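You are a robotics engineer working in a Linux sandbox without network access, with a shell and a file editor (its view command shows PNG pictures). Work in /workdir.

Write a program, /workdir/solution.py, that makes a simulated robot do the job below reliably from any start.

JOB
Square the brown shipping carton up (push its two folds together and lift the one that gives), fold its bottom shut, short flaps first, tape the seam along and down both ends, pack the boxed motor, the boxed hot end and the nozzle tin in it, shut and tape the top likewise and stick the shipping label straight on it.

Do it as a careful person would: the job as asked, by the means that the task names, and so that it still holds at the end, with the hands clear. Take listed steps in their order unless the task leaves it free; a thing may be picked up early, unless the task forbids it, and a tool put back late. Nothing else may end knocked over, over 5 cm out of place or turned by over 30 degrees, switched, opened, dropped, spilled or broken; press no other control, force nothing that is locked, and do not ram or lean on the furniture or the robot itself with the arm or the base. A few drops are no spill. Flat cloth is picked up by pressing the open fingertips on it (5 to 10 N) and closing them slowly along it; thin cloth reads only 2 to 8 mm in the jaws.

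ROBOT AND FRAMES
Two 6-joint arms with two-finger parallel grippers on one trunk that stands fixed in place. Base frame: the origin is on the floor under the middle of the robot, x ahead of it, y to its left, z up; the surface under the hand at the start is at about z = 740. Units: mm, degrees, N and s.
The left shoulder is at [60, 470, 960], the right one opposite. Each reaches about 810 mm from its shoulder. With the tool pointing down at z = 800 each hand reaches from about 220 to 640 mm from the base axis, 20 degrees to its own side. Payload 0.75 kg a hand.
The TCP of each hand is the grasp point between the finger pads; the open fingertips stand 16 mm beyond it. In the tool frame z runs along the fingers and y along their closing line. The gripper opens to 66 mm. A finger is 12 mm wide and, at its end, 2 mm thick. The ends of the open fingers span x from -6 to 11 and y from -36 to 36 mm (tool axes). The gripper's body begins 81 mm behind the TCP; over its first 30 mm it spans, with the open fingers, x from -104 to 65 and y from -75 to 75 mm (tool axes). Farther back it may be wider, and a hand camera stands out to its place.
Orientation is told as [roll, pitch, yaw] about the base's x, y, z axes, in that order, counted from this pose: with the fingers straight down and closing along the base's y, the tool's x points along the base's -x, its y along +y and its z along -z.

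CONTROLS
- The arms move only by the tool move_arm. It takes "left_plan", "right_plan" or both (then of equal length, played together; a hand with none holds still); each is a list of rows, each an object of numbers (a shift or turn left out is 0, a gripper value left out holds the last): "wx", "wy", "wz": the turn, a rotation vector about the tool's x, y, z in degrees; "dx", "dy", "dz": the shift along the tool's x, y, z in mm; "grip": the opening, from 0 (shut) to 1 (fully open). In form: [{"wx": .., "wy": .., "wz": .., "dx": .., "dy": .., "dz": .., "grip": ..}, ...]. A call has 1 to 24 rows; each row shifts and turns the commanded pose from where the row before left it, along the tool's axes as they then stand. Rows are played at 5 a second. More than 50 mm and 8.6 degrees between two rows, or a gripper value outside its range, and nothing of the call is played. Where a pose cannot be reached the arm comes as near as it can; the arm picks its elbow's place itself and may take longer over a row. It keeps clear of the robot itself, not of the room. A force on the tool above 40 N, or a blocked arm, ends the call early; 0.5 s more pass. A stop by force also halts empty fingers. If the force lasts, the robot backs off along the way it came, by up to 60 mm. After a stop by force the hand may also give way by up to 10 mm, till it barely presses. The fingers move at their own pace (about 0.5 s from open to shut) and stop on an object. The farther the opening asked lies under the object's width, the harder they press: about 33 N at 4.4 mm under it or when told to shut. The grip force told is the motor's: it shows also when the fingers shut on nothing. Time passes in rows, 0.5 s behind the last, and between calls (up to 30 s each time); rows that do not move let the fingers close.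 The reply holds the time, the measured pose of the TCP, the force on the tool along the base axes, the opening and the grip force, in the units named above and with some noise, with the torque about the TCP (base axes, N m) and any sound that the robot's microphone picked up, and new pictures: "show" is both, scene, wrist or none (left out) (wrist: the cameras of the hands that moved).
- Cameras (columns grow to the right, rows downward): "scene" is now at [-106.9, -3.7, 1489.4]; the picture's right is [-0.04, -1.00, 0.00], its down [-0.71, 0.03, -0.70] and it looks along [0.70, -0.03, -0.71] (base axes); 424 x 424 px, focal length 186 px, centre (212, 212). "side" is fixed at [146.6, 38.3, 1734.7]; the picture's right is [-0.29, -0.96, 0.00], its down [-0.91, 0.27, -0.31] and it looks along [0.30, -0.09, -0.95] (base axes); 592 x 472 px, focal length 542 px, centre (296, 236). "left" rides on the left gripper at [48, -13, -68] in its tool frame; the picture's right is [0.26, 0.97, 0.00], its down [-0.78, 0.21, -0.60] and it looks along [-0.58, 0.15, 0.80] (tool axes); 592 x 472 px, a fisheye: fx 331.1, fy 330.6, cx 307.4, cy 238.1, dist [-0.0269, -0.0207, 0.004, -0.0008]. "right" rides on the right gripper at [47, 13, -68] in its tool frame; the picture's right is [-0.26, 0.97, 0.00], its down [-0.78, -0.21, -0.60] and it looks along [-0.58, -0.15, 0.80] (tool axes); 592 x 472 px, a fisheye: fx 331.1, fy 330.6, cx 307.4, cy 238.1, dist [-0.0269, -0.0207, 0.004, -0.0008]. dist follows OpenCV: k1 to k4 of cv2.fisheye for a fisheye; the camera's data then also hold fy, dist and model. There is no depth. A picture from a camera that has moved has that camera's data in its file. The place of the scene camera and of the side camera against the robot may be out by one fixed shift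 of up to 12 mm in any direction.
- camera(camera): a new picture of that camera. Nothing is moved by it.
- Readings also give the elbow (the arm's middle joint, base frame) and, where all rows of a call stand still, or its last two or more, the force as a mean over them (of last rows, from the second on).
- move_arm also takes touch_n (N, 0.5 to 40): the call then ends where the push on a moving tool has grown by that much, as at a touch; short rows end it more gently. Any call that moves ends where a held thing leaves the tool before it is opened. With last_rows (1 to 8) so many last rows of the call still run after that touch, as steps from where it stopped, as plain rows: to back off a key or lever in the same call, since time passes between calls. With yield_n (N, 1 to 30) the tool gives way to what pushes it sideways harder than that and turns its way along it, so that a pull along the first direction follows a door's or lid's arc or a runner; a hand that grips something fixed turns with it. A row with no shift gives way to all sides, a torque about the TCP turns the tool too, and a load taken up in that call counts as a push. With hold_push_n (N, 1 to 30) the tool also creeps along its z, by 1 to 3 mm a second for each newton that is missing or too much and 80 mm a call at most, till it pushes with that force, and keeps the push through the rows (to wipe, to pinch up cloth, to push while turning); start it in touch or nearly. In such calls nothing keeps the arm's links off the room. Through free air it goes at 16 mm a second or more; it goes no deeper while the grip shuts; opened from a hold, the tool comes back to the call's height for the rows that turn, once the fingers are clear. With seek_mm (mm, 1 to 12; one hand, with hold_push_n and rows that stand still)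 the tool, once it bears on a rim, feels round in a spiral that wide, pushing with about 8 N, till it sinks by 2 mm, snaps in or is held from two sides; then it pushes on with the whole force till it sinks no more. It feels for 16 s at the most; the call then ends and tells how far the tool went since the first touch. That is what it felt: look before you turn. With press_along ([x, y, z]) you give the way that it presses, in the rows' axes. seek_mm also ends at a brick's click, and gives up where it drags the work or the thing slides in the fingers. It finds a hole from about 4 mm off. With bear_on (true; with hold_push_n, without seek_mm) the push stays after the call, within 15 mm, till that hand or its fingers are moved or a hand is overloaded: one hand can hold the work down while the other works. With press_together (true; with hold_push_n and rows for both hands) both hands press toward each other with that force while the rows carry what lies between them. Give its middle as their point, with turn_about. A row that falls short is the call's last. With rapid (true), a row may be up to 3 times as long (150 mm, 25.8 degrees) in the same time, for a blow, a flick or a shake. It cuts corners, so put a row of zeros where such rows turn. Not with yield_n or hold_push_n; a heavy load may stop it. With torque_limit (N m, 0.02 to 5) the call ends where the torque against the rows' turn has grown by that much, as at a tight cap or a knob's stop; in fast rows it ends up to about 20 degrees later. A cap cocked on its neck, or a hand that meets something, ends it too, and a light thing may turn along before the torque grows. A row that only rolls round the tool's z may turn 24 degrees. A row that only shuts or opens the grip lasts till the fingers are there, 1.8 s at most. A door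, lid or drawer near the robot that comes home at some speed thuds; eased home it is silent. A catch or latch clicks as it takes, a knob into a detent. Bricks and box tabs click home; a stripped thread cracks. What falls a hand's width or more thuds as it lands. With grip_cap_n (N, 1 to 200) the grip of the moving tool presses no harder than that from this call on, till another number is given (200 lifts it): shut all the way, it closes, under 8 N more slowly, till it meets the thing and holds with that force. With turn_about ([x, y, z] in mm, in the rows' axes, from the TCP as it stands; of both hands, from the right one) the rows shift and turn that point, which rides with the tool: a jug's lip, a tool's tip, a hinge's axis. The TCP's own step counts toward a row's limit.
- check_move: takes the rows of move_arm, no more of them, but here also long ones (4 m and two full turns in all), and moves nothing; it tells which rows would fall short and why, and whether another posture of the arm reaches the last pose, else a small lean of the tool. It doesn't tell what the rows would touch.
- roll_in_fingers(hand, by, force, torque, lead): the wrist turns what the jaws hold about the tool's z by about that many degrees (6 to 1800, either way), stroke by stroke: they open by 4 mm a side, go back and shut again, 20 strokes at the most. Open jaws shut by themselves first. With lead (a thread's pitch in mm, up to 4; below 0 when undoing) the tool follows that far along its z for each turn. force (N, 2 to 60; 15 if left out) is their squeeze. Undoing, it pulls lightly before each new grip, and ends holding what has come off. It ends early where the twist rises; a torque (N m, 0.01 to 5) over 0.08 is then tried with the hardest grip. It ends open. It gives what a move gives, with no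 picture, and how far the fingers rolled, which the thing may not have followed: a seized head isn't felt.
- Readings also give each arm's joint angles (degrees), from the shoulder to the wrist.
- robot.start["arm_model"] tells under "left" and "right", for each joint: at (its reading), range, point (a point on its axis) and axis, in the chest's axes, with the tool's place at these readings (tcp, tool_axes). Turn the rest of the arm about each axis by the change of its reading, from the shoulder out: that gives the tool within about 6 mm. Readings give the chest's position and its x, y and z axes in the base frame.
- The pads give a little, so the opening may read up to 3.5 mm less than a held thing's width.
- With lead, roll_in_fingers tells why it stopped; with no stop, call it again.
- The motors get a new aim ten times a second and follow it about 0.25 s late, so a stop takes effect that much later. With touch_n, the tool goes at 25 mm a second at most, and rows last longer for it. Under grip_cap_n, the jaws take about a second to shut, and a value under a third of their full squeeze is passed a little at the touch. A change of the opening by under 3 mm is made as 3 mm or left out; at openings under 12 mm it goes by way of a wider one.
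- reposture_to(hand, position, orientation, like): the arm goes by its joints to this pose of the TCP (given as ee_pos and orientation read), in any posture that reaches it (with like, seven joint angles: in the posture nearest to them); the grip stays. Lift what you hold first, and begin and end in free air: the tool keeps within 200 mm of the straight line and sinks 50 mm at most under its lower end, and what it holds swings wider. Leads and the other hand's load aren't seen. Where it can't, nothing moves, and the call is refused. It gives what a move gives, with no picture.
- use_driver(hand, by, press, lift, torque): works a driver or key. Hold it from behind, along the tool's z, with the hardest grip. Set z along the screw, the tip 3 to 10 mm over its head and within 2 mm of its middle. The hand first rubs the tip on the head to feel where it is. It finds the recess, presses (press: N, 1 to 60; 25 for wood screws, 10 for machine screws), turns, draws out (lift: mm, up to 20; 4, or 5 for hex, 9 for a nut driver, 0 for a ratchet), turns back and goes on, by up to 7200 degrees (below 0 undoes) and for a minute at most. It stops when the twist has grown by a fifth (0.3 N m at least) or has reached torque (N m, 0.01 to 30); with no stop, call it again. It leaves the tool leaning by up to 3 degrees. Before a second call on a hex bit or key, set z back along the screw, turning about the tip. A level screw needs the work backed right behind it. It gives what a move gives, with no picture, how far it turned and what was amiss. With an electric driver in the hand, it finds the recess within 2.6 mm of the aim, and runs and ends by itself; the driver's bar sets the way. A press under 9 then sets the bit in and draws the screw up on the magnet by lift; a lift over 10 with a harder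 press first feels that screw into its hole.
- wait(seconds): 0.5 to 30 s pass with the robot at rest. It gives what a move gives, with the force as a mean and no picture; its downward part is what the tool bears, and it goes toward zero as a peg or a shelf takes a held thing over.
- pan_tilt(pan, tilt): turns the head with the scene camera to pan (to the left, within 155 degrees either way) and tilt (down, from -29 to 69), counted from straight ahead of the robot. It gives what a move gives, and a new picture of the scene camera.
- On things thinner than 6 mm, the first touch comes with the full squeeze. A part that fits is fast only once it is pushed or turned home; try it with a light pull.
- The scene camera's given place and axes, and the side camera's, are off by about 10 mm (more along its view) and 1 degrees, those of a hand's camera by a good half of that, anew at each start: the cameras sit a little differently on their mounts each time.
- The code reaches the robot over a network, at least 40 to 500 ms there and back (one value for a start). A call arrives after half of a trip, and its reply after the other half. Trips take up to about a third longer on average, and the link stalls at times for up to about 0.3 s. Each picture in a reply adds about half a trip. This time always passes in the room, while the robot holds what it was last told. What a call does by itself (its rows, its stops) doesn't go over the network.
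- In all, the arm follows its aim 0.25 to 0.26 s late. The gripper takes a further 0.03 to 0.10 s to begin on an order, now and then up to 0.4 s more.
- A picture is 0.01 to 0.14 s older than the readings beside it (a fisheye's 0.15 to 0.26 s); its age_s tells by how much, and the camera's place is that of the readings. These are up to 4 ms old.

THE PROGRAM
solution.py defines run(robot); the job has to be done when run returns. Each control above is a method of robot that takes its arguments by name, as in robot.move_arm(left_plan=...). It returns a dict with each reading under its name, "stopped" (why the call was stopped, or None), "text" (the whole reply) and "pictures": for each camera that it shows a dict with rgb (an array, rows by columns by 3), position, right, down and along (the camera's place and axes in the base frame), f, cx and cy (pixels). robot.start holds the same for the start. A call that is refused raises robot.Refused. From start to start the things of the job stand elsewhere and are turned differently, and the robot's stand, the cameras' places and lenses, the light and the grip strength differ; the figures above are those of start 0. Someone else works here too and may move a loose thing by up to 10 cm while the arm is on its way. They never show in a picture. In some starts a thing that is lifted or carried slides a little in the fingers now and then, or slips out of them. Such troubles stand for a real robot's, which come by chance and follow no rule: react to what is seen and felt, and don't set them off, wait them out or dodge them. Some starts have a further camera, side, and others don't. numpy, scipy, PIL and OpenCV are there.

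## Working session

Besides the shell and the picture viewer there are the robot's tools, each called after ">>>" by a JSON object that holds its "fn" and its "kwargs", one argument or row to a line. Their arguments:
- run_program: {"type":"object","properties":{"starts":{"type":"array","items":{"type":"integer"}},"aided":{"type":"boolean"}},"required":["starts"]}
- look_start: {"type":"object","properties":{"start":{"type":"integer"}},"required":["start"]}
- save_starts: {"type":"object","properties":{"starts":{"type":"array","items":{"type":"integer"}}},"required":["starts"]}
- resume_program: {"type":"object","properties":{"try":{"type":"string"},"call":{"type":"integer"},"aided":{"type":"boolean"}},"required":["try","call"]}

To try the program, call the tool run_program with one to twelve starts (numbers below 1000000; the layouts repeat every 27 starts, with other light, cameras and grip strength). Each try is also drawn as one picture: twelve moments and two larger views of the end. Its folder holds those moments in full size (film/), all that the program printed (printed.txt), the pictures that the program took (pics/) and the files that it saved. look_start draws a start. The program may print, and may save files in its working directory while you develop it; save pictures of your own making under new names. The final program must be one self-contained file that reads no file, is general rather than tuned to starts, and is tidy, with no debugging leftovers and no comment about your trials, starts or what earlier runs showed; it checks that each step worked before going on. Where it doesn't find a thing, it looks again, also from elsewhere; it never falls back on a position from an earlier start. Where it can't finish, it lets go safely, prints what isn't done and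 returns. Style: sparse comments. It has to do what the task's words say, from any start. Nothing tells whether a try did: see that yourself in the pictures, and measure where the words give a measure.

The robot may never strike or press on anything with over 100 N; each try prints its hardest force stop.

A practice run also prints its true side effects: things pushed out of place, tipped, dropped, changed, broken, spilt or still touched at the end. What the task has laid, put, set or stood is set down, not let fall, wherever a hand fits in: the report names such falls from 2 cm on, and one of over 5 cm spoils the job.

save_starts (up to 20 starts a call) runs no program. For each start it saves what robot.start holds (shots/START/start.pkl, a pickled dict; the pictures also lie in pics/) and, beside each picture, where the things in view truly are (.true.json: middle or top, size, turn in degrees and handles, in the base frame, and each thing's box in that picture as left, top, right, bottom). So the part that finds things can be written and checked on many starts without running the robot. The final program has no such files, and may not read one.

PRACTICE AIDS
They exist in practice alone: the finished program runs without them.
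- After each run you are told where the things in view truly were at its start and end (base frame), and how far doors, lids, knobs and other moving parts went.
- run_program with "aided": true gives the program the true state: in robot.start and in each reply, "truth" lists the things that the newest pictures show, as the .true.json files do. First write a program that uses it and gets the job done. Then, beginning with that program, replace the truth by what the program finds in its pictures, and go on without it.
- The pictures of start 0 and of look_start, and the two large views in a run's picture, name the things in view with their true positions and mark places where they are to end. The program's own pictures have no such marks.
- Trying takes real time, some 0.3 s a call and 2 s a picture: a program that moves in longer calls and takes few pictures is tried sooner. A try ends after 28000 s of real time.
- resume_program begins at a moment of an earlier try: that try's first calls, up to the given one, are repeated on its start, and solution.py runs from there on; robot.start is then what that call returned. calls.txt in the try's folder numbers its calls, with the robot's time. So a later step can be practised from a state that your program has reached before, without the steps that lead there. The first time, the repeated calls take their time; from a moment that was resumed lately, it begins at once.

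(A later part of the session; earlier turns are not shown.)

```bash
cd /workdir && ls src runs | tail -40 && cat src/exp.py
```

```text
048_start0
049_start0
050_start0
051_start0
052_start0
053_start0
054_start0
055_start0
056_start0
057_start0
058_start0
059_start0
060_start0
061_start0
062_start0
063_start0
064_start0
065_start0
066_start0
067_start0
068_start0
069_start0

src:
base0.py
bot1.py
calib.py
cam.py
devrig.py
exp.py
exp_fold.py
exp_gun.py
exp_label.py
exp_long.py
exp_old1.py
exp_sq.py
exp_stand.py
job.py
kin.py
rig.py
def exp(b):
    N='shipping label'
    c,l,w,h,a=carton(b); az=atan2(l[1],l[0]); l=heading(az); w=np.cross(Z,l); c[2]=919.5
    P=A(404,-67,919.5); k=tip(P+25*l,aim(az-15,42))
    b.go(left=k+60*Z,swing=True,grip=.5); b.go(left=[k+10*Z,b.pressing('left',k,-10*Z)],speed=8); rep(b); st(b,'',N)
    r=b.aimed('right'); b.go(right=r+4*Z,grip=.12,rest=3); rep(b,'right'); st(b,'',N); b.go(right=r+4*Z-50*r.R[:,2],speed=8); st(b,'',N); b.look('right')
    b.go(left=k+60*Z,right=b.aimed('right')+80*Z); b.park(*HANDS,grip=1); b.look('side'); st(b,'',N)
    mark(b,'labelled')
    def grasp(hand,c,az,phi,gap=0,f=0):
        l=heading(az); k=-SIDE[hand]; P=c+k*(114+gap)*l
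        return b.pressing(hand,tip(P,rot(l,phi)@aim(az+90+90*k,39)),-k*f*l,P)
    def both(*a,**o): b.go(**{h:[grasp(h,*x) for x in a] for h in HANDS},**o)
    c=c-32*w; c[2]=860
    both((c+100*Z,az,30,30),swing=True); both((c,az,30,25)); b.settle(*HANDS); both((c,az,30,0,0),(c,az,30,0,6),speed=8); rep(b); st(b)
    e=A(425,10,850.5)
    both((c+40*Z,az,30,0,6),speed=12); st(b); both(*[(c+(e-c)*t+(40+20*sin(t*180))*Z,az+(-90-az)*t,30-90*t,0,6) for t in (.25,.5,.75,1)],speed=15); rep(b); b.look('scene'); st(b)
    both((e,-90,-60,0,6),speed=10); st(b); rep(b); both((e,-90,-60,25),speed=10); both((e+100*Z,-90,-40,45)); b.park('right'); b.look('scene'); st(b,'',N)
    mark(b,'lying')
    c,l,w,h,a=carton(b); az=atan2(l[1],l[0]); 
    if az>-60: az=-90; c=A(430,10,0)
    l=heading(az); v=np.cross(Z,l); c[2]=895
    k=Pose(c-106*v-30*l,aim(az+62,88,90))
    b.go(left=k-50*k.R[:,2]+100*Z,swing=True,grip=.6); b.go(left=k-50*k.R[:,2]); b.settle('left'); b.go(left=k,speed=12); b.grip('left',0); st(b); rep(b,'left')
    e=A(410,-45,740+179.5-20)+77*heading(45)-30*heading(-45)
    b.go(left=[k+25*Z]+[Pose(k.p+(e-k.p)*t+(25+50*sin(180*t))*Z,rot(Z,(-45-az)*t)@rot(l,-90*t)@k.R) for t in (.25,.5,.75,1)],speed=15); st(b)
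    b.go(left=b.aimed('left')-25*Z,speed=8); b.look('scene'); st(b); rep(b,'left'); mark(b,'upright')
```

```bash
cd /workdir && cat src/kin.py src/rig.py src/job.py src/devrig.py build.sh
```

```text
import itertools
import time
from typing import NamedTuple

import cv2
import numpy as np
from scipy.optimize import least_squares
from scipy.spatial.distance import cdist
from scipy.spatial.transform import Rotation as Rot

X, Y, Z = np.eye(3)
R0 = np.diag([-1.0, 1.0, -1.0])
HANDS = ('left', 'right')
SIDE = {'left': 1.0, 'right': -1.0}


def A(*v):
    return np.array(v, float)


def norm(v):
    return float(np.linalg.norm(v))


def unit(v):
    return np.asarray(v, float) / norm(v)


def units(v):
    return v / np.linalg.norm(v, axis=-1, keepdims=True)


def sin(a):
    return np.sin(np.radians(a))


def cos(a):
    return np.cos(np.radians(a))


def atan2(y, x):
    return np.degrees(np.arctan2(y, x))


def wrap(a, period=360.0):
    return (a + period / 2) % period - period / 2


def rot(axis, deg):
    return Rot.from_rotvec(unit(axis) * np.radians(deg)).as_matrix()


def rotvec(R):
    return np.degrees(Rot.from_matrix(R).as_rotvec())


def turned(w):
    return Rot.from_rotvec(np.radians(w)).as_matrix()


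def frame(z, x):
    z = unit(z)
    x = unit(x - z * (x @ z))
    return np.column_stack([x, np.cross(z, x), z])


def heading(deg):
    return A(cos(deg), sin(deg), 0)


def aim(azimuth, tilt, roll=0.0):
    """Tool axes: fingers leaning by tilt from straight down toward azimuth, camera underneath at roll 0."""
    return rot(Z, azimuth) @ rot(Y, -tilt) @ R0 @ rot(Z, roll)


class Pose(NamedTuple):
    p: np.ndarray
    R: np.ndarray

    def __add__(self, shift):
        return Pose(self.p + shift, self.R)

    def __sub__(self, shift):
        return Pose(self.p - shift, self.R)

    def about(self, centre, W):
        return Pose(centre + W @ (self.p - centre), W @ self.R)


def tip(p, R):
    """The tool pose that puts the fingertips at p."""
    return Pose(p - R @ A(2, 0, 16), R)


def joints_for(hand, p, R, flip=False):
    """The six joint angles for a tool pose, or None out of reach."""
    s = SIDE[hand]
    w = p - 199.7 * R[:, 2] - A(60, 470 * s, 960)
    d = norm(w)
    if not 60 < d < 605:
        return None
    az = atan2(w[1], w[0])
    q2 = atan2(norm(w[:2]), w[2]) - np.degrees(np.arccos((305.85 ** 2 + d * d - 9e4) / (611.7 * d))) - 11.23
    q3 = 191.23 - np.degrees(np.arccos((305.85 ** 2 + 9e4 - d * d) / (600 * 305.85)))
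    M = (rot(Z, az) @ rot(Y, q2 + q3)).T @ R
    k = -1.0 if flip else 1.0
    q5 = k * np.degrees(np.arccos(np.clip(M[2, 2], -1, 1)))
    q4 = atan2(k * M[1, 2], k * M[0, 2])
    q6 = atan2(k * M[2, 1], -k * M[2, 0])
    return A(-s * az, q2, q3, -s * q4, q5, -s * q6)


def chain(hand, q):
    """Points and axes of the six joints, then the tool's place and axes."""
    s = SIDE[hand]
    R = rot(Z, -s * q[0])
    shoulder, across = A(60, 470 * s, 960), R[:, 1]
    R = R @ rot(Y, q[1])
    elbow = shoulder + R @ A(59.55, 0, 300)
    R = R @ rot(Y, q[2])
    fore = R[:, 2]
    wrist = elbow + 300 * fore
    R = R @ rot(Z, -s * q[3])
    pitch = R[:, 1]
    R = R @ rot(Y, q[4]) @ rot(Z, -s * q[5])
    points = np.array([shoulder, shoulder, elbow, wrist, wrist, wrist])
    axes = np.array([-s * Z, across, across, -s * fore, pitch, -s * R[:, 2]])
    return points, axes, wrist + 199.7 * R[:, 2], R


# ---------------------------------------------------------------- moving and looking

HOME = A(15, -25, 115, 0, 80, 10)
SURVEY = ((15, -25, 115, 0, 80, 10), (0, 35, 80, 70, 110, -30), (0, 15, 135, 100, 95, -65), (25, -20, 135, 80, 35, -120),
          (45, 20, 60, -30, 90, -105), (70, 5, 130, -105, 55, -135), (60, -10, 125, -105, 35, -10), (65, 10, 125, -80, 50, 100),
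          (35, 25, 45, 25, 100, 35), (-5, 20, 90, 45, 50, 140), (-5, 5, 125, 100, 35, 70))
STIFF = A(48, 265, 227, 85, 60, 7.2)
LOW, HIGH = A(-170, -100, 15, -168, -100, -169), A(170, 69, 175, 168, 124, 169)


class Trouble(Exception):
    """A step that did not work."""


def solve(hand, pose):
    q = joints_for(hand, *pose)
    return q if q is not None and (LOW < q).all() and (q < HIGH).all() else None


def lag(hand, q, way):
    """How far the joints trail their command under gravity and friction."""
    points, axes, p, R = chain(hand, q)
    lever = (axes * np.cross(p - 90 * R[:, 2] - points, -Z)).sum(1) / 1000
    return way * (A(0.15, 0.3, 0.5, 0.32, 0.25, 0.3) + A(0, 0.6, 0, 0, 0, 0) * lever) - A(0, 1.7, 0.5, 5, 6, 0) * lever


class Rig:
    def __init__(self, robot):
        self.robot, self.reply = robot, robot.start
        self.zero, self.mount, self.way, self.trim = ({h: np.zeros(6) for h in HANDS} for _ in range(4))
        self.scene_error, self.masks, self.shift = np.zeros(6), {}, np.zeros(3)
        self.sent = {h: self.reading(h) for h in HANDS}
        self.goal = {h: self.joints(h) for h in HANDS}

    def reading(self, hand):
        R = Rot.from_euler('xyz', self.reply[hand + '_orientation'], degrees=True).as_matrix() @ R0
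        return Pose(A(*self.reply[hand + '_ee_pos']), R)

    def joints(self, hand):
        return joint_reading(self.reply, hand) + self.zero[hand]

    def at(self, hand, q):
        return Pose(*chain(hand, q)[2:]) + self.shift

    def pose(self, hand):
        return self.at(hand, self.joints(hand))

    def aimed(self, hand):
        return self.at(hand, self.goal[hand])

    def force(self, hand):
        return A(*self.reply[hand + '_contact_force'])

    def width(self, hand):
        return self.reply[hand + '_gripper_width']

    def play(self, paths, grip=None, show=None, **options):
        """Sends both hands' joint paths as rows; False if a call was stopped."""
        rows = {h: [] for h in paths}
        for qs in zip(*paths.values()):
            ends = {}
            for h, q in zip(paths, qs):
                self.way[h] = np.clip(self.way[h] + (q - self.goal[h]) / 0.15, -1, 1)
                self.goal[h] = q
                p, R = chain(h, q - self.zero[h] + self.trim[h] + lag(h, q, self.way[h]))[2:]
                ends[h] = p - self.sent[h].p, rotvec(self.sent[h].R.T @ R)
            n = int(max(max(norm(d) / 49, norm(w) / 8.5) for d, w in ends.values())) + 1
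            for h, (d, w) in ends.items():
                for _ in range(n):
                    p, R = self.sent[h]
                    row = dict(zip(('dx', 'dy', 'dz', 'wx', 'wy', 'wz'), map(float, np.append(d @ R, w) / n)))
                    rows[h].append(row if grip is None else dict(row, grip=float(grip)))
                    self.sent[h] = Pose(p + d / n, R @ turned(w / n))
        count = len(rows[next(iter(rows))])
        for i in range(0, count, 24):
            if show and i + 24 >= count:
                options['show'] = show
            self.reply = self.robot.move_arm(**{h + '_plan': r[i:i + 24] for h, r in rows.items()}, **options)
            if self.reply['stopped']:
                for h in paths:
                    self.sent[h], self.goal[h] = self.reading(h), self.joints(h)
                return False
        return True

    def go(self, speed=35, swing=False, rest=0, **options):
        """Moves the hands named left and right through a pose or a list of poses, on straight lines or by their joints."""
        routes = {h: options.pop(h) for h in HANDS if h in options}
        routes = {h: [r] if isinstance(r, Pose) else r for h, r in routes.items()}
        paths = {h: [self.goal[h]] for h in routes}
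        for poses in zip(*routes.values()):
            legs = {h: self.leg(h, paths[h][-1], pose, swing) for h, pose in zip(routes, poses)}
            n = 1
            for h, leg in legs.items():
                marks = [chain(h, leg(t))[2:] for t in np.linspace(0, 1, 5)]
                for (p0, Ra), (p1, Rb) in zip(marks, marks[1:]):
                    n = max(n, int(4 * max(norm(p1 - p0), 5.5 * norm(rotvec(Ra.T @ Rb))) / speed) + 1)
            for h, leg in legs.items():
                paths[h] += [leg(i / n) for i in range(1, n + 1)]
        if swing:
            self.trim.update({h: np.zeros(6) for h in routes})
        return self.play({h: path[1:] + path[-1:] * rest for h, path in paths.items()}, **options)

    def leg(self, hand, q0, pose, swing):
        def reach(target):
            q = solve(hand, target - self.shift)
            if q is None:
                raise Trouble(f'the {hand} hand cannot reach {target.p.round()}')
            return q

        if swing:
            q1 = reach(pose)
            return lambda t: q0 + (q1 - q0) * t
        p, R = self.at(hand, q0)
        w = rotvec(R.T @ pose.R)
        return lambda t: reach(Pose(p + (pose.p - p) * t, R @ turned(w * t))) if t else q0

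    def pressing(self, hand, pose, force, point=None):
        """The pose to command so that the soft arm, held at pose, pushes with force."""
        q = self.leg(hand, self.goal[hand], pose, True)(1)
        points, axes = chain(hand, q)[:2]
        torque = (axes * np.cross((pose.p if point is None else point) - points, force)).sum(1) / 1000
        return self.at(hand, q + np.degrees(torque / STIFF))

    def move(self, hand, *poses, **options):
        return self.go(**{hand: list(poses)}, **options)

    def settle(self, *hands, within=1.5):
        """Trims the command until the free hands are where they were sent."""
        for _ in range(3):
            off = [h for h in hands if norm(self.pose(h).p - self.aimed(h).p) > within]
            if not off:
                break
            for h in off:
                miss = self.goal[h] - self.joints(h)
                miss[np.abs(miss) < 0.12] = 0
                self.trim[h] = np.clip(self.trim[h] + miss * (miss * self.way[h] >= 0), -2, 2)
                self.way[h] = np.where(miss == 0, self.way[h], np.sign(miss))
            self.play({h: [self.goal[h]] for h in off})

    def touch_down(self, *hands, depth=20):
        """Lowers the hands in small steps until each bears on something."""
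        free = {h: None for h in hands}
        for _ in range(depth // 3):
            self.go(**{h: self.aimed(h) - 3 * Z for h in free})
            for h in list(free):
                push = self.force(h)[2]
                free[h] = push if free[h] is None else min(push, free[h] + 1)
                if push > free[h] + 6:
                    del free[h]
            if not free:
                return True
        return False

    def grip(self, hand, opening, **options):
        return self.play({hand: [self.goal[hand]] * 3}, grip=opening, **options)

    def park(self, *hands, **options):
        return self.go(**{h: self.at(h, HOME) for h in hands}, swing=True, **options)

    def look(self, camera):
        view = View(self.robot.camera(camera=camera)['pictures'][camera])
        if camera not in HANDS:
            return View(view.pic, view.p + self.scene_error[:3] + self.shift, turned(self.scene_error[3:]) @ view.R)
        p, R = corrected(view, camera, joint_reading(self.reply, camera), self.zero[camera], self.mount[camera])
        return View(view.pic, p + self.shift, R)

    def take_command(self):
        start = self.reply
        for h in HANDS:
            self.reply = self.robot.reposture_to(hand=h, position=start[h + '_ee_pos'], orientation=start[h + '_orientation'],
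                                                 like=start[h + '_joint angles'])

    def survey(self):
        """Looks at the bench from many postures and learns from that where the hands and cameras truly are."""
        shots = []
        for q in SURVEY:
            self.go(**{h: self.at(h, q) for h in HANDS}, swing=True, speed=42, rest=2, grip=1, show='wrist')
            shots += [(h, joint_reading(self.reply, h), View(self.reply['pictures'][h])) for h in HANDS]
        self.masks = {h: open_view([view.rgb for hand, _, view in shots if hand == h]) for h in HANDS}
        arms, self.scene_error, agreeing = calibrate(shots, self.look('scene'), self.masks)
        if agreeing < 500:
            raise Trouble('the cameras could not be calibrated')
        for h, (zero, mount) in arms.items():
            self.zero[h], self.mount[h], self.goal[h] = zero, mount, self.goal[h] + zero


GT,GX,DEEP=42,48,12
def held(P,G,t=GT):
    R=G@aim(0,t,180); return Pose(P-G@A(242-GX,-26,0)+DEEP*R[:,2],R)
def gunframe(d,n):
    gx=-Z*cos(n)+d*sin(n); gy=-Z*sin(n)-d*cos(n); return np.column_stack([gx,gy,np.cross(gx,gy)])


import pickle, os
np.set_printoptions(precision=2,suppress=True,linewidth=150)
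class Counter:
    def __init__(s, robot): s.r=robot; s.n=0; s.start=robot.start; s.Refused=robot.Refused; s.truth=robot.start.get('truth',[]); s.T={}
    def __getattr__(s, k):
        f=getattr(s.r,k)
        def g(**kw):
            r=f(**kw); s.n+=1
            if 'truth' in r: s.truth=r['truth']
            if r.get('stopped'): print('STOP',s.n,r['stopped'][:200])
            return r
        return g
def dev(robot, cls=None):
    c=Counter(robot); b=(cls or Rig).__new__(cls or Rig)
    if RESUME:
        st=pickle.load(open(f'/workdir/runs/{RESUME[0]}/mark_{RESUME[1]}.pkl','rb')); b.__dict__.update(st); b.robot=c; c.n=RESUME[1]
        b.sent={h:Pose(*v) for h,v in b.sent.items()}
        return b
    b.__init__(c); b.take_command()
    f='/workdir/cal/%d_%d.pkl'%tuple(np.round(robot.start['pictures']['scene']['f']*A(10,0)+A(0,robot.start['head pan, tilt'][1]*10)))
    if os.path.exists(f):
        b.zero,b.mount,b.scene_error,b.masks=pickle.load(open(f,'rb'))
        for h in HANDS: b.goal[h]=b.goal[h]+b.zero[h]
    else:
        b.survey(); pickle.dump((b.zero,b.mount,b.scene_error,b.masks),open('cal_'+os.path.basename(f),'wb'))
    b.park(*HANDS)
    return b
def mark(b,name):
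    print('MARK',name,b.robot.n)
    d={k:v for k,v in b.__dict__.items() if k!='robot'}; d['reply']={k:v for k,v in b.reply.items() if k!='pictures'}
    d['sent']={h:tuple(v) for h,v in b.sent.items()}
    pickle.dump(d,open(f'mark_{b.robot.n}.pkl','wb'))
def truth(b):
    return {t['name'].replace('brown shipping carton', 'c').replace(' flap', ''): t for t in b.robot.truth}
def fmt(v,d=0): return '['+' '.join(f'{x:.{d}f}' for x in v)+']'
def rep(b,*hands):
    for h in hands or HANDS:
        p,R=b.pose(h); a=b.aimed(h)
        print(f"#{b.robot.n} {h[0]} at{fmt(p)} e{fmt(p-a.p)}{fmt(rotvec(R@a.R.T))} F{fmt(b.reply[h+'_contact_force'])} q{fmt(b.joints(h))} w{b.width(h)}")
def carton(b):
    T = truth(b)
    known=[T[n]['now'] if n!='c back wall' else 180-T[n]['now'] for n in ('c left wall','c right wall','c back wall') if n in T]
    a=known[0] if known else 88
    P,Q,U,V=[],[],[],[]
    l,h,w=np.eye(3); s=l*cos(a)+w*sin(a); m=l*sin(a)-w*cos(a)
    for n,p,ax,e in (('front',-75*s-1.75*w,l,50.5),('back',75*s+1.75*w,-l,50.5),('left',-110*l-1.75*m,-s,47),('right',110*l+1.75*m,s,47)):
        t=T.get('c' if n=='front' else f'c {n} wall')
        if t: P.append(p); Q.append(t['centre'])
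        if t and n in('left','back'): U.append(-h); V.append(t['axis'])
        for end,k in (('top',1),('bottom',-1)):
            t=T.get(f'c {n} {end}')
            if t: P.append(p+k*e*h); Q.append(t['pivot']); U.append(k*ax); V.append(t['axis'])
    if 'c inside' in T: P.append(-75*s+74.5*w-44.5*h); Q.append(T['c inside']['top'])
    P,Q=np.array(P),np.array(Q)
    R=Rot.align_vectors(np.vstack([Q-Q.mean(0),100*np.array(V)]),np.vstack([P-P.mean(0),100*np.array(U)]))[0].as_matrix()
    return Q.mean(0)-R@P.mean(0),R[:,0],R[:,2],R[:,1],a
def st(b,tag='',*names):
    T = truth(b)
    o = ' '.join(f"{''.join(w[0] for w in n.split()[1:])}={t['now']:.0f}" for n, t in sorted(T.items()) if 'now' in t and abs(t['now'])>1.5 and 'wall' not in n)
    try:
        c,l,w,h,a=carton(b); o+=f" a={a:.0f} c{fmt(c)} l{atan2(l[1],l[0]):.0f}/{l[2]*57:.0f} hz{h[2]:.2f}"
    except Exception: o+=' ?'
    for n in names:
        if n in T: o += f" | {n[-6:]} {fmt(T[n].get('centre', T[n].get('top')))} y{T[n].get('yaw')} t{T[n].get('tilt')}"
    print(' T',tag,o)
def gunstate(b):
    T=truth(b)
    if 'red tape gun' not in T: return print(' gun ?')
    g=T['red tape gun']; p,R=b.pose('right'); c=(A(*g['centre'])-p)@R
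    if not g.get('handles'): return print(' gun c',fmt(c,1))
    h=(A(*g['handles'][0])-p)@R; v=c-h
    print(' gun h',fmt(h,1),'t %.1f skew %.1f'%(atan2(v[2],v[0]),atan2(v[1],np.hypot(v[0],v[2]))+10))
LOG=[]
def logq(b):
    LOG.append({h:(joints_for(h,*b.sent[h]),joint_reading(b.reply,h),b.force(h),A(*b.reply[h+'_ft_torque'])) for h in HANDS})
    pickle.dump(LOG,open('log.pkl','wb'))
def run(robot):
    b=dev(robot,globals().get('Job'))
    try: exp(b)
    finally: mark(b,'end')
cd /workdir; for f in runs/*/cal_*.pkl; do [ -f $f ] && cp -n $f cal/$(basename $f | cut -c5-); done
(cat src/kin.py src/cam.py src/calib.py src/rig.py; [ -f src/see.py ] && cat src/see.py; [ -f src/job.py ] && cat src/job.py; echo "RESUME=${1:-None}"; cat src/devrig.py src/exp.py) > solution.py; python3 -m py_compile solution.py
```

>>> {"fn": "resume_program", "kwargs": {
  "try": "069_start0",
  "call": 273,
  "aided": true
}}

```text
start 0: the program ran to its end; ended at 627 s after 35 calls; force stops 4, the hardest at 48 N; side effects: carton back bottom is still touched; picture: runs/070_start0/film.png
truly, at the start (base frame, mm): brown shipping carton middle [442.0, 99.0, 742.0], turned -83.0 degrees; boxed motor middle [524.0, 314.0, 775.0], turned -95.0 degrees; brown shipping carton inside top [398.0, 94.0, 818.0], turned -83.0 degrees; boxed hot end middle [433.0, 330.0, 769.0], turned -104.0 degrees; nozzle tin middle [344.0, 342.0, 766.0], turned -100.0 degrees; shipping label middle [396.0, -428.0, 829.0], turned -93.0 degrees; brown shipping carton back bottom flap middle [373.0, -61.0, 751.0], turned to 0.0 degrees (shut 90.0, open 0.0); brown shipping carton back wall middle [461.0, -50.0, 751.0], turned to 178.0 degrees (shut 90.0, open 0.0); brown shipping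 carton front bottom flap middle [354.0, 88.0, 742.0], turned to 0.0 degrees (shut 90.0, open 0.0); brown shipping carton left bottom flap middle [354.0, 123.0, 748.0], turned to 0.0 degrees (shut 90.0, open 0.0); brown shipping carton back top flap middle [550.0, -38.0, 751.0], turned to 0.0 degrees (shut 90.0, open 0.0); red tape gun middle [466.0, -283.0, 783.0], turned -1.0 degrees; order board middle [435.0, 330.0, 747.0], turned -100.0 degrees; brown shipping carton left wall middle [438.0, 134.0, 748.0], turned to 2.0 degrees (shut 90.0, open 0.0); brown shipping carton front top flap middle [531.0, 110.0, 742.0], turned to 0.0 degrees (shut 90.0, open 0.0); brown shipping carton left top flap middle [522.0, 145.0, 748.0], turned to 0.0 degrees (shut 90.0, open 0.0)
truly, at the end (base frame, mm): brown shipping carton middle [423.0, -86.0, 866.0], turned -52.0 degrees; boxed motor middle [524.0, 314.0, 775.0], turned -95.0 degrees; brown shipping carton inside top [483.0, -39.0, 911.0], turned -52.0 degrees; boxed hot end middle [433.0, 330.0, 769.0], turned -104.0 degrees; nozzle tin middle [344.0, 342.0, 766.0], turned -100.0 degrees; shipping label middle [471.0, -72.0, 919.0], turned -145.0 degrees; brown shipping carton left bottom flap middle [439.0, 16.0, 913.0], turned to 90.5 degrees (shut 90.0, open 0.0); brown shipping carton back bottom flap middle [518.0, -20.0, 917.0], turned to 90.4 degrees (shut 90.0, open 0.0); brown shipping carton front bottom flap middle [453.0, -63.0, 917.0], turned to 90.2 degrees (shut 90.0, open 0.0); brown shipping carton left wall middle [417.0, 47.0, 866.0], turned to 87.4 degrees (shut 90.0, open 0.0); brown shipping carton back wall middle [548.0, 3.0, 866.0], turned to 92.6 degrees (shut 90.0, open 0.0); brown shipping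 carton right bottom flap middle [532.0, -99.0, 912.0], turned to 91.7 degrees (shut 90.0, open 0.0); brown shipping carton left top flap middle [416.0, 47.0, 782.0], turned to -0.7 degrees (shut 90.0, open 0.0); brown shipping carton back top flap middle [546.0, 2.0, 778.0], turned to 3.0 degrees (shut 90.0, open 0.0); brown shipping carton front top flap middle [423.0, -86.0, 778.0], turned to 0.7 degrees (shut 90.0, open 0.0); brown shipping carton right top flap middle [554.0, -129.0, 781.0], turned to 0.7 degrees (shut 90.0, open 0.0)
truly, parts that move: brown shipping carton back bottom flap turns from 90 (shut) to 0 (open) degrees: 0 at the start, 0 to 90.4 on the way, 90.4 at the end; brown shipping carton back wall turns from 90 (shut) to 0 (open) degrees: 178 at the start, 92.6 to 178 on the way, 92.6 at the end; brown shipping carton front bottom flap turns from 90 (shut) to 0 (open) degrees: 0 at the start, 0 to 90.3 on the way, 90.2 at the end; brown shipping carton left bottom flap turns from 90 (shut) to 0 (open) degrees: 0 at the start, 0 to 92.7 on the way, 90.5 at the end; brown shipping carton back top flap turns from 90 (shut) to 0 (open) degrees: 0 at the start, 0 to 12.6 on the way, 3 at the end; brown shipping carton left wall turns from 90 (shut) to 0 (open) degrees: 2 at the start, 2 to 87.4 on the way, 87.4 at the end; brown shipping carton front top flap turns from 90 (shut) to 0 (open) degrees: 0 at the start, -4.4 to 1.9 on the way, 0.7 at the end; brown shipping carton left top flap turns from 90 (shut) to 0 (open) degrees: 0 at the start, -0.7 to 0 on the way, -0.7 at the end
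3] e[3 -2 3][-0 -1 -0] F[-1 -4 6] q[79 32 103 -95 72 -136] w0.0
 T  bb=90 fb=90 lb=90 rb=90 a=87 c[416 -37 866] l-49/0 hz-1.00 |  label [403 -69 926] y-142.0 t12
#276 r at[337 -40 937] e[3 -2 2][-0 -1 -0] F[2 4 -2] q[79 31 103 -95 72 -136] w7.5
 T  bb=90 fb=90 lb=90 rb=90 a=87 c[416 -37 866] l-49/0 hz-1.00 |  label [403 -70 926] y-142.0 t6
 T  bb=90 fb=90 lb=90 rb=90 a=87 c[416 -37 866] l-49/0 hz-1.00 |  label [403 -69 921] y-142.0 t6
 T  fb=90 lb=90 rb=90 a=87 c[415 -36 866] l-49/0 hz-1.00 |  label [402 -68 919] y-142.0 t0
MARK labelled 282
#288 l at[303 29 871] e[-9 1 -5][1 1 -1] F[-10 18 1] q[75 25 105 -67 42 65] w65.8
#288 r at[469 -162 871] e[28 -32 -1][-1 -1 -5] F[13 -8 -3] q[21 33 92 57 60 -152] w66.1
 T  bb=90 fb=90 lb=90 rb=90 a=87 c[420 -43 866] l-49/-0 hz-1.00
 T  bb=90 fb=90 lb=90 rb=90 a=87 c[423 -41 866] l-48/-0 hz-1.00
STOP 291 stopped in row 10 (left hand): the force on the tool passed its limit at 40 N (the readings are from after the stop); the commanded pose is now the measured one
#291 l at[388 93 951] e[0 0 0][0 0 0] F[8 -3 0] q[30 30 84 59 78 -59] w63.2
#291 r at[465 -127 946] e[0 0 0][0 0 0] F[16 4 4] q[23 47 53 52 98 -64] w65.5
 T  bb=90 bt=3 fb=90 ft=-3 lb=90 rb=90 a=87 c[445 -15 866] l-67/-0 hz-1.00
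STOP 293 stopped in row 8 (left hand): the force on the tool passed its limit at 40 N (the readings are from after the stop); the commanded pose is now the measured one
 T  bb=90 bt=6 fb=90 ft=-4 lb=90 rb=90 a=87 c[449 -14 866] l-67/-0 hz-1.00
#293 l at[399 96 951] e[0 0 0][0 0 0] F[8 -2 4] q[28 37 76 61 88 -57] w60.9
#293 r at[472 -129 945] e[0 0 0][0 0 0] F[3 1 1] q[22 49 53 56 98 -61] w65.8
STOP 294 stopped in row 10 (left hand): the force on the tool passed its limit at 40 N (the readings are from after the stop); the commanded pose is now the measured one
 T  bb=90 bt=6 fb=90 ft=-4 lb=93 rb=90 a=87 c[486 72 873] l-70/-2 hz-1.00 |  label [460 45 924] y-163.0 t3
MARK lying 297
STOP 298 stopped in row 7 (left hand): the force on the tool passed its limit at 48 N (the readings are from after the stop); the commanded pose is now the measured one
 T  bb=90 bt=2 fb=90 lb=90 rb=92 a=87 c[477 -33 866] l-52/-0 hz-1.00
#304 l at[375 60 898] e[-1 -4 3][-0 -0 -1] F[0 3 4] q[73 38 108 -111 74 59] w0.0
 T  bb=90 bt=2 fb=90 lb=90 rb=92 a=87 c[481 -37 866] l-52/-0 hz-1.00
 T  bb=90 bt=3 fb=90 lb=90 rb=92 a=87 c[486 -41 866] l-52/-0 hz-1.00
#308 l at[448 20 935] e[5 -11 36][-4 -2 -0] F[-2 3 27] q[49 29 77 1 41 3] w0.0
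MARK upright 308
MARK end 308
```

```bash
cd /workdir && cat runs/070_start0/printed.txt | head -20 && ls runs/070_start0/film runs/070_start0/pics
```

```text
#275 l at[417 -76 936] e[6 -5 30][-3 -2 1] F[1 -2 15] q[55 37 67 11 34 -15] w33.1
#275 r at[337 -39 933] e[3 -2 3][-0 -1 -0] F[-1 -4 6] q[79 32 103 -95 72 -136] w0.0
 T  bb=90 fb=90 lb=90 rb=90 a=87 c[416 -37 866] l-49/0 hz-1.00 |  label [403 -69 926] y-142.0 t12
#276 r at[337 -40 937] e[3 -2 2][-0 -1 -0] F[2 4 -2] q[79 31 103 -95 72 -136] w7.5
 T  bb=90 fb=90 lb=90 rb=90 a=87 c[416 -37 866] l-49/0 hz-1.00 |  label [403 -70 926] y-142.0 t6
 T  bb=90 fb=90 lb=90 rb=90 a=87 c[416 -37 866] l-49/0 hz-1.00 |  label [403 -69 921] y-142.0 t6
 T  fb=90 lb=90 rb=90 a=87 c[415 -36 866] l-49/0 hz-1.00 |  label [402 -68 919] y-142.0 t0
MARK labelled 282
#288 l at[303 29 871] e[-9 1 -5][1 1 -1] F[-10 18 1] q[75 25 105 -67 42 65] w65.8
#288 r at[469 -162 871] e[28 -32 -1][-1 -1 -5] F[13 -8 -3] q[21 33 92 57 60 -152] w66.1
 T  bb=90 fb=90 lb=90 rb=90 a=87 c[420 -43 866] l-49/-0 hz-1.00
 T  bb=90 fb=90 lb=90 rb=90 a=87 c[423 -41 866] l-48/-0 hz-1.00
STOP 291 stopped in row 10 (left hand): the force on the tool passed its limit at 40 N (the readings are from after the stop); the commanded pose is now the measured one
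#291 l at[388 93 951] e[0 0 0][0 0 0] F[8 -3 0] q[30 30 84 59 78 -59] w63.2
#291 r at[465 -127 946] e[0 0 0][0 0 0] F[16 4 4] q[23 47 53 52 98 -64] w65.5
 T  bb=90 bt=3 fb=90 ft=-3 lb=90 rb=90 a=87 c[445 -15 866] l-67/-0 hz-1.00
STOP 293 stopped in row 8 (left hand): the force on the tool passed its limit at 40 N (the readings are from after the stop); the commanded pose is now the measured one
 T  bb=90 bt=6 fb=90 ft=-4 lb=90 rb=90 a=87 c[449 -14 866] l-67/-0 hz-1.00
#293 l at[399 96 951] e[0 0 0][0 0 0] F[8 -2 4] q[28 37 76 61 88 -57] w60.9
#293 r at[472 -129 945] e[0 0 0][0 0 0] F[3 1 1] q[22 49 53 56 98 -61] w65.8
runs/070_start0/film:
00_521s.png
01_551s.png
02_551s.png
03_580s.png
04_580s.png
05_596s.png
06_596s.png
07_605s.png
08_605s.png
09_627s.png
10_627s.png
11_627s.png

runs/070_start0/pics:
339_side.json
339_side.png
344_right.json
344_right.png
348_side.json
348_side.png
359_scene.json
359_scene.png
364_scene.json
364_scene.png
375_scene.json
375_scene.png
```

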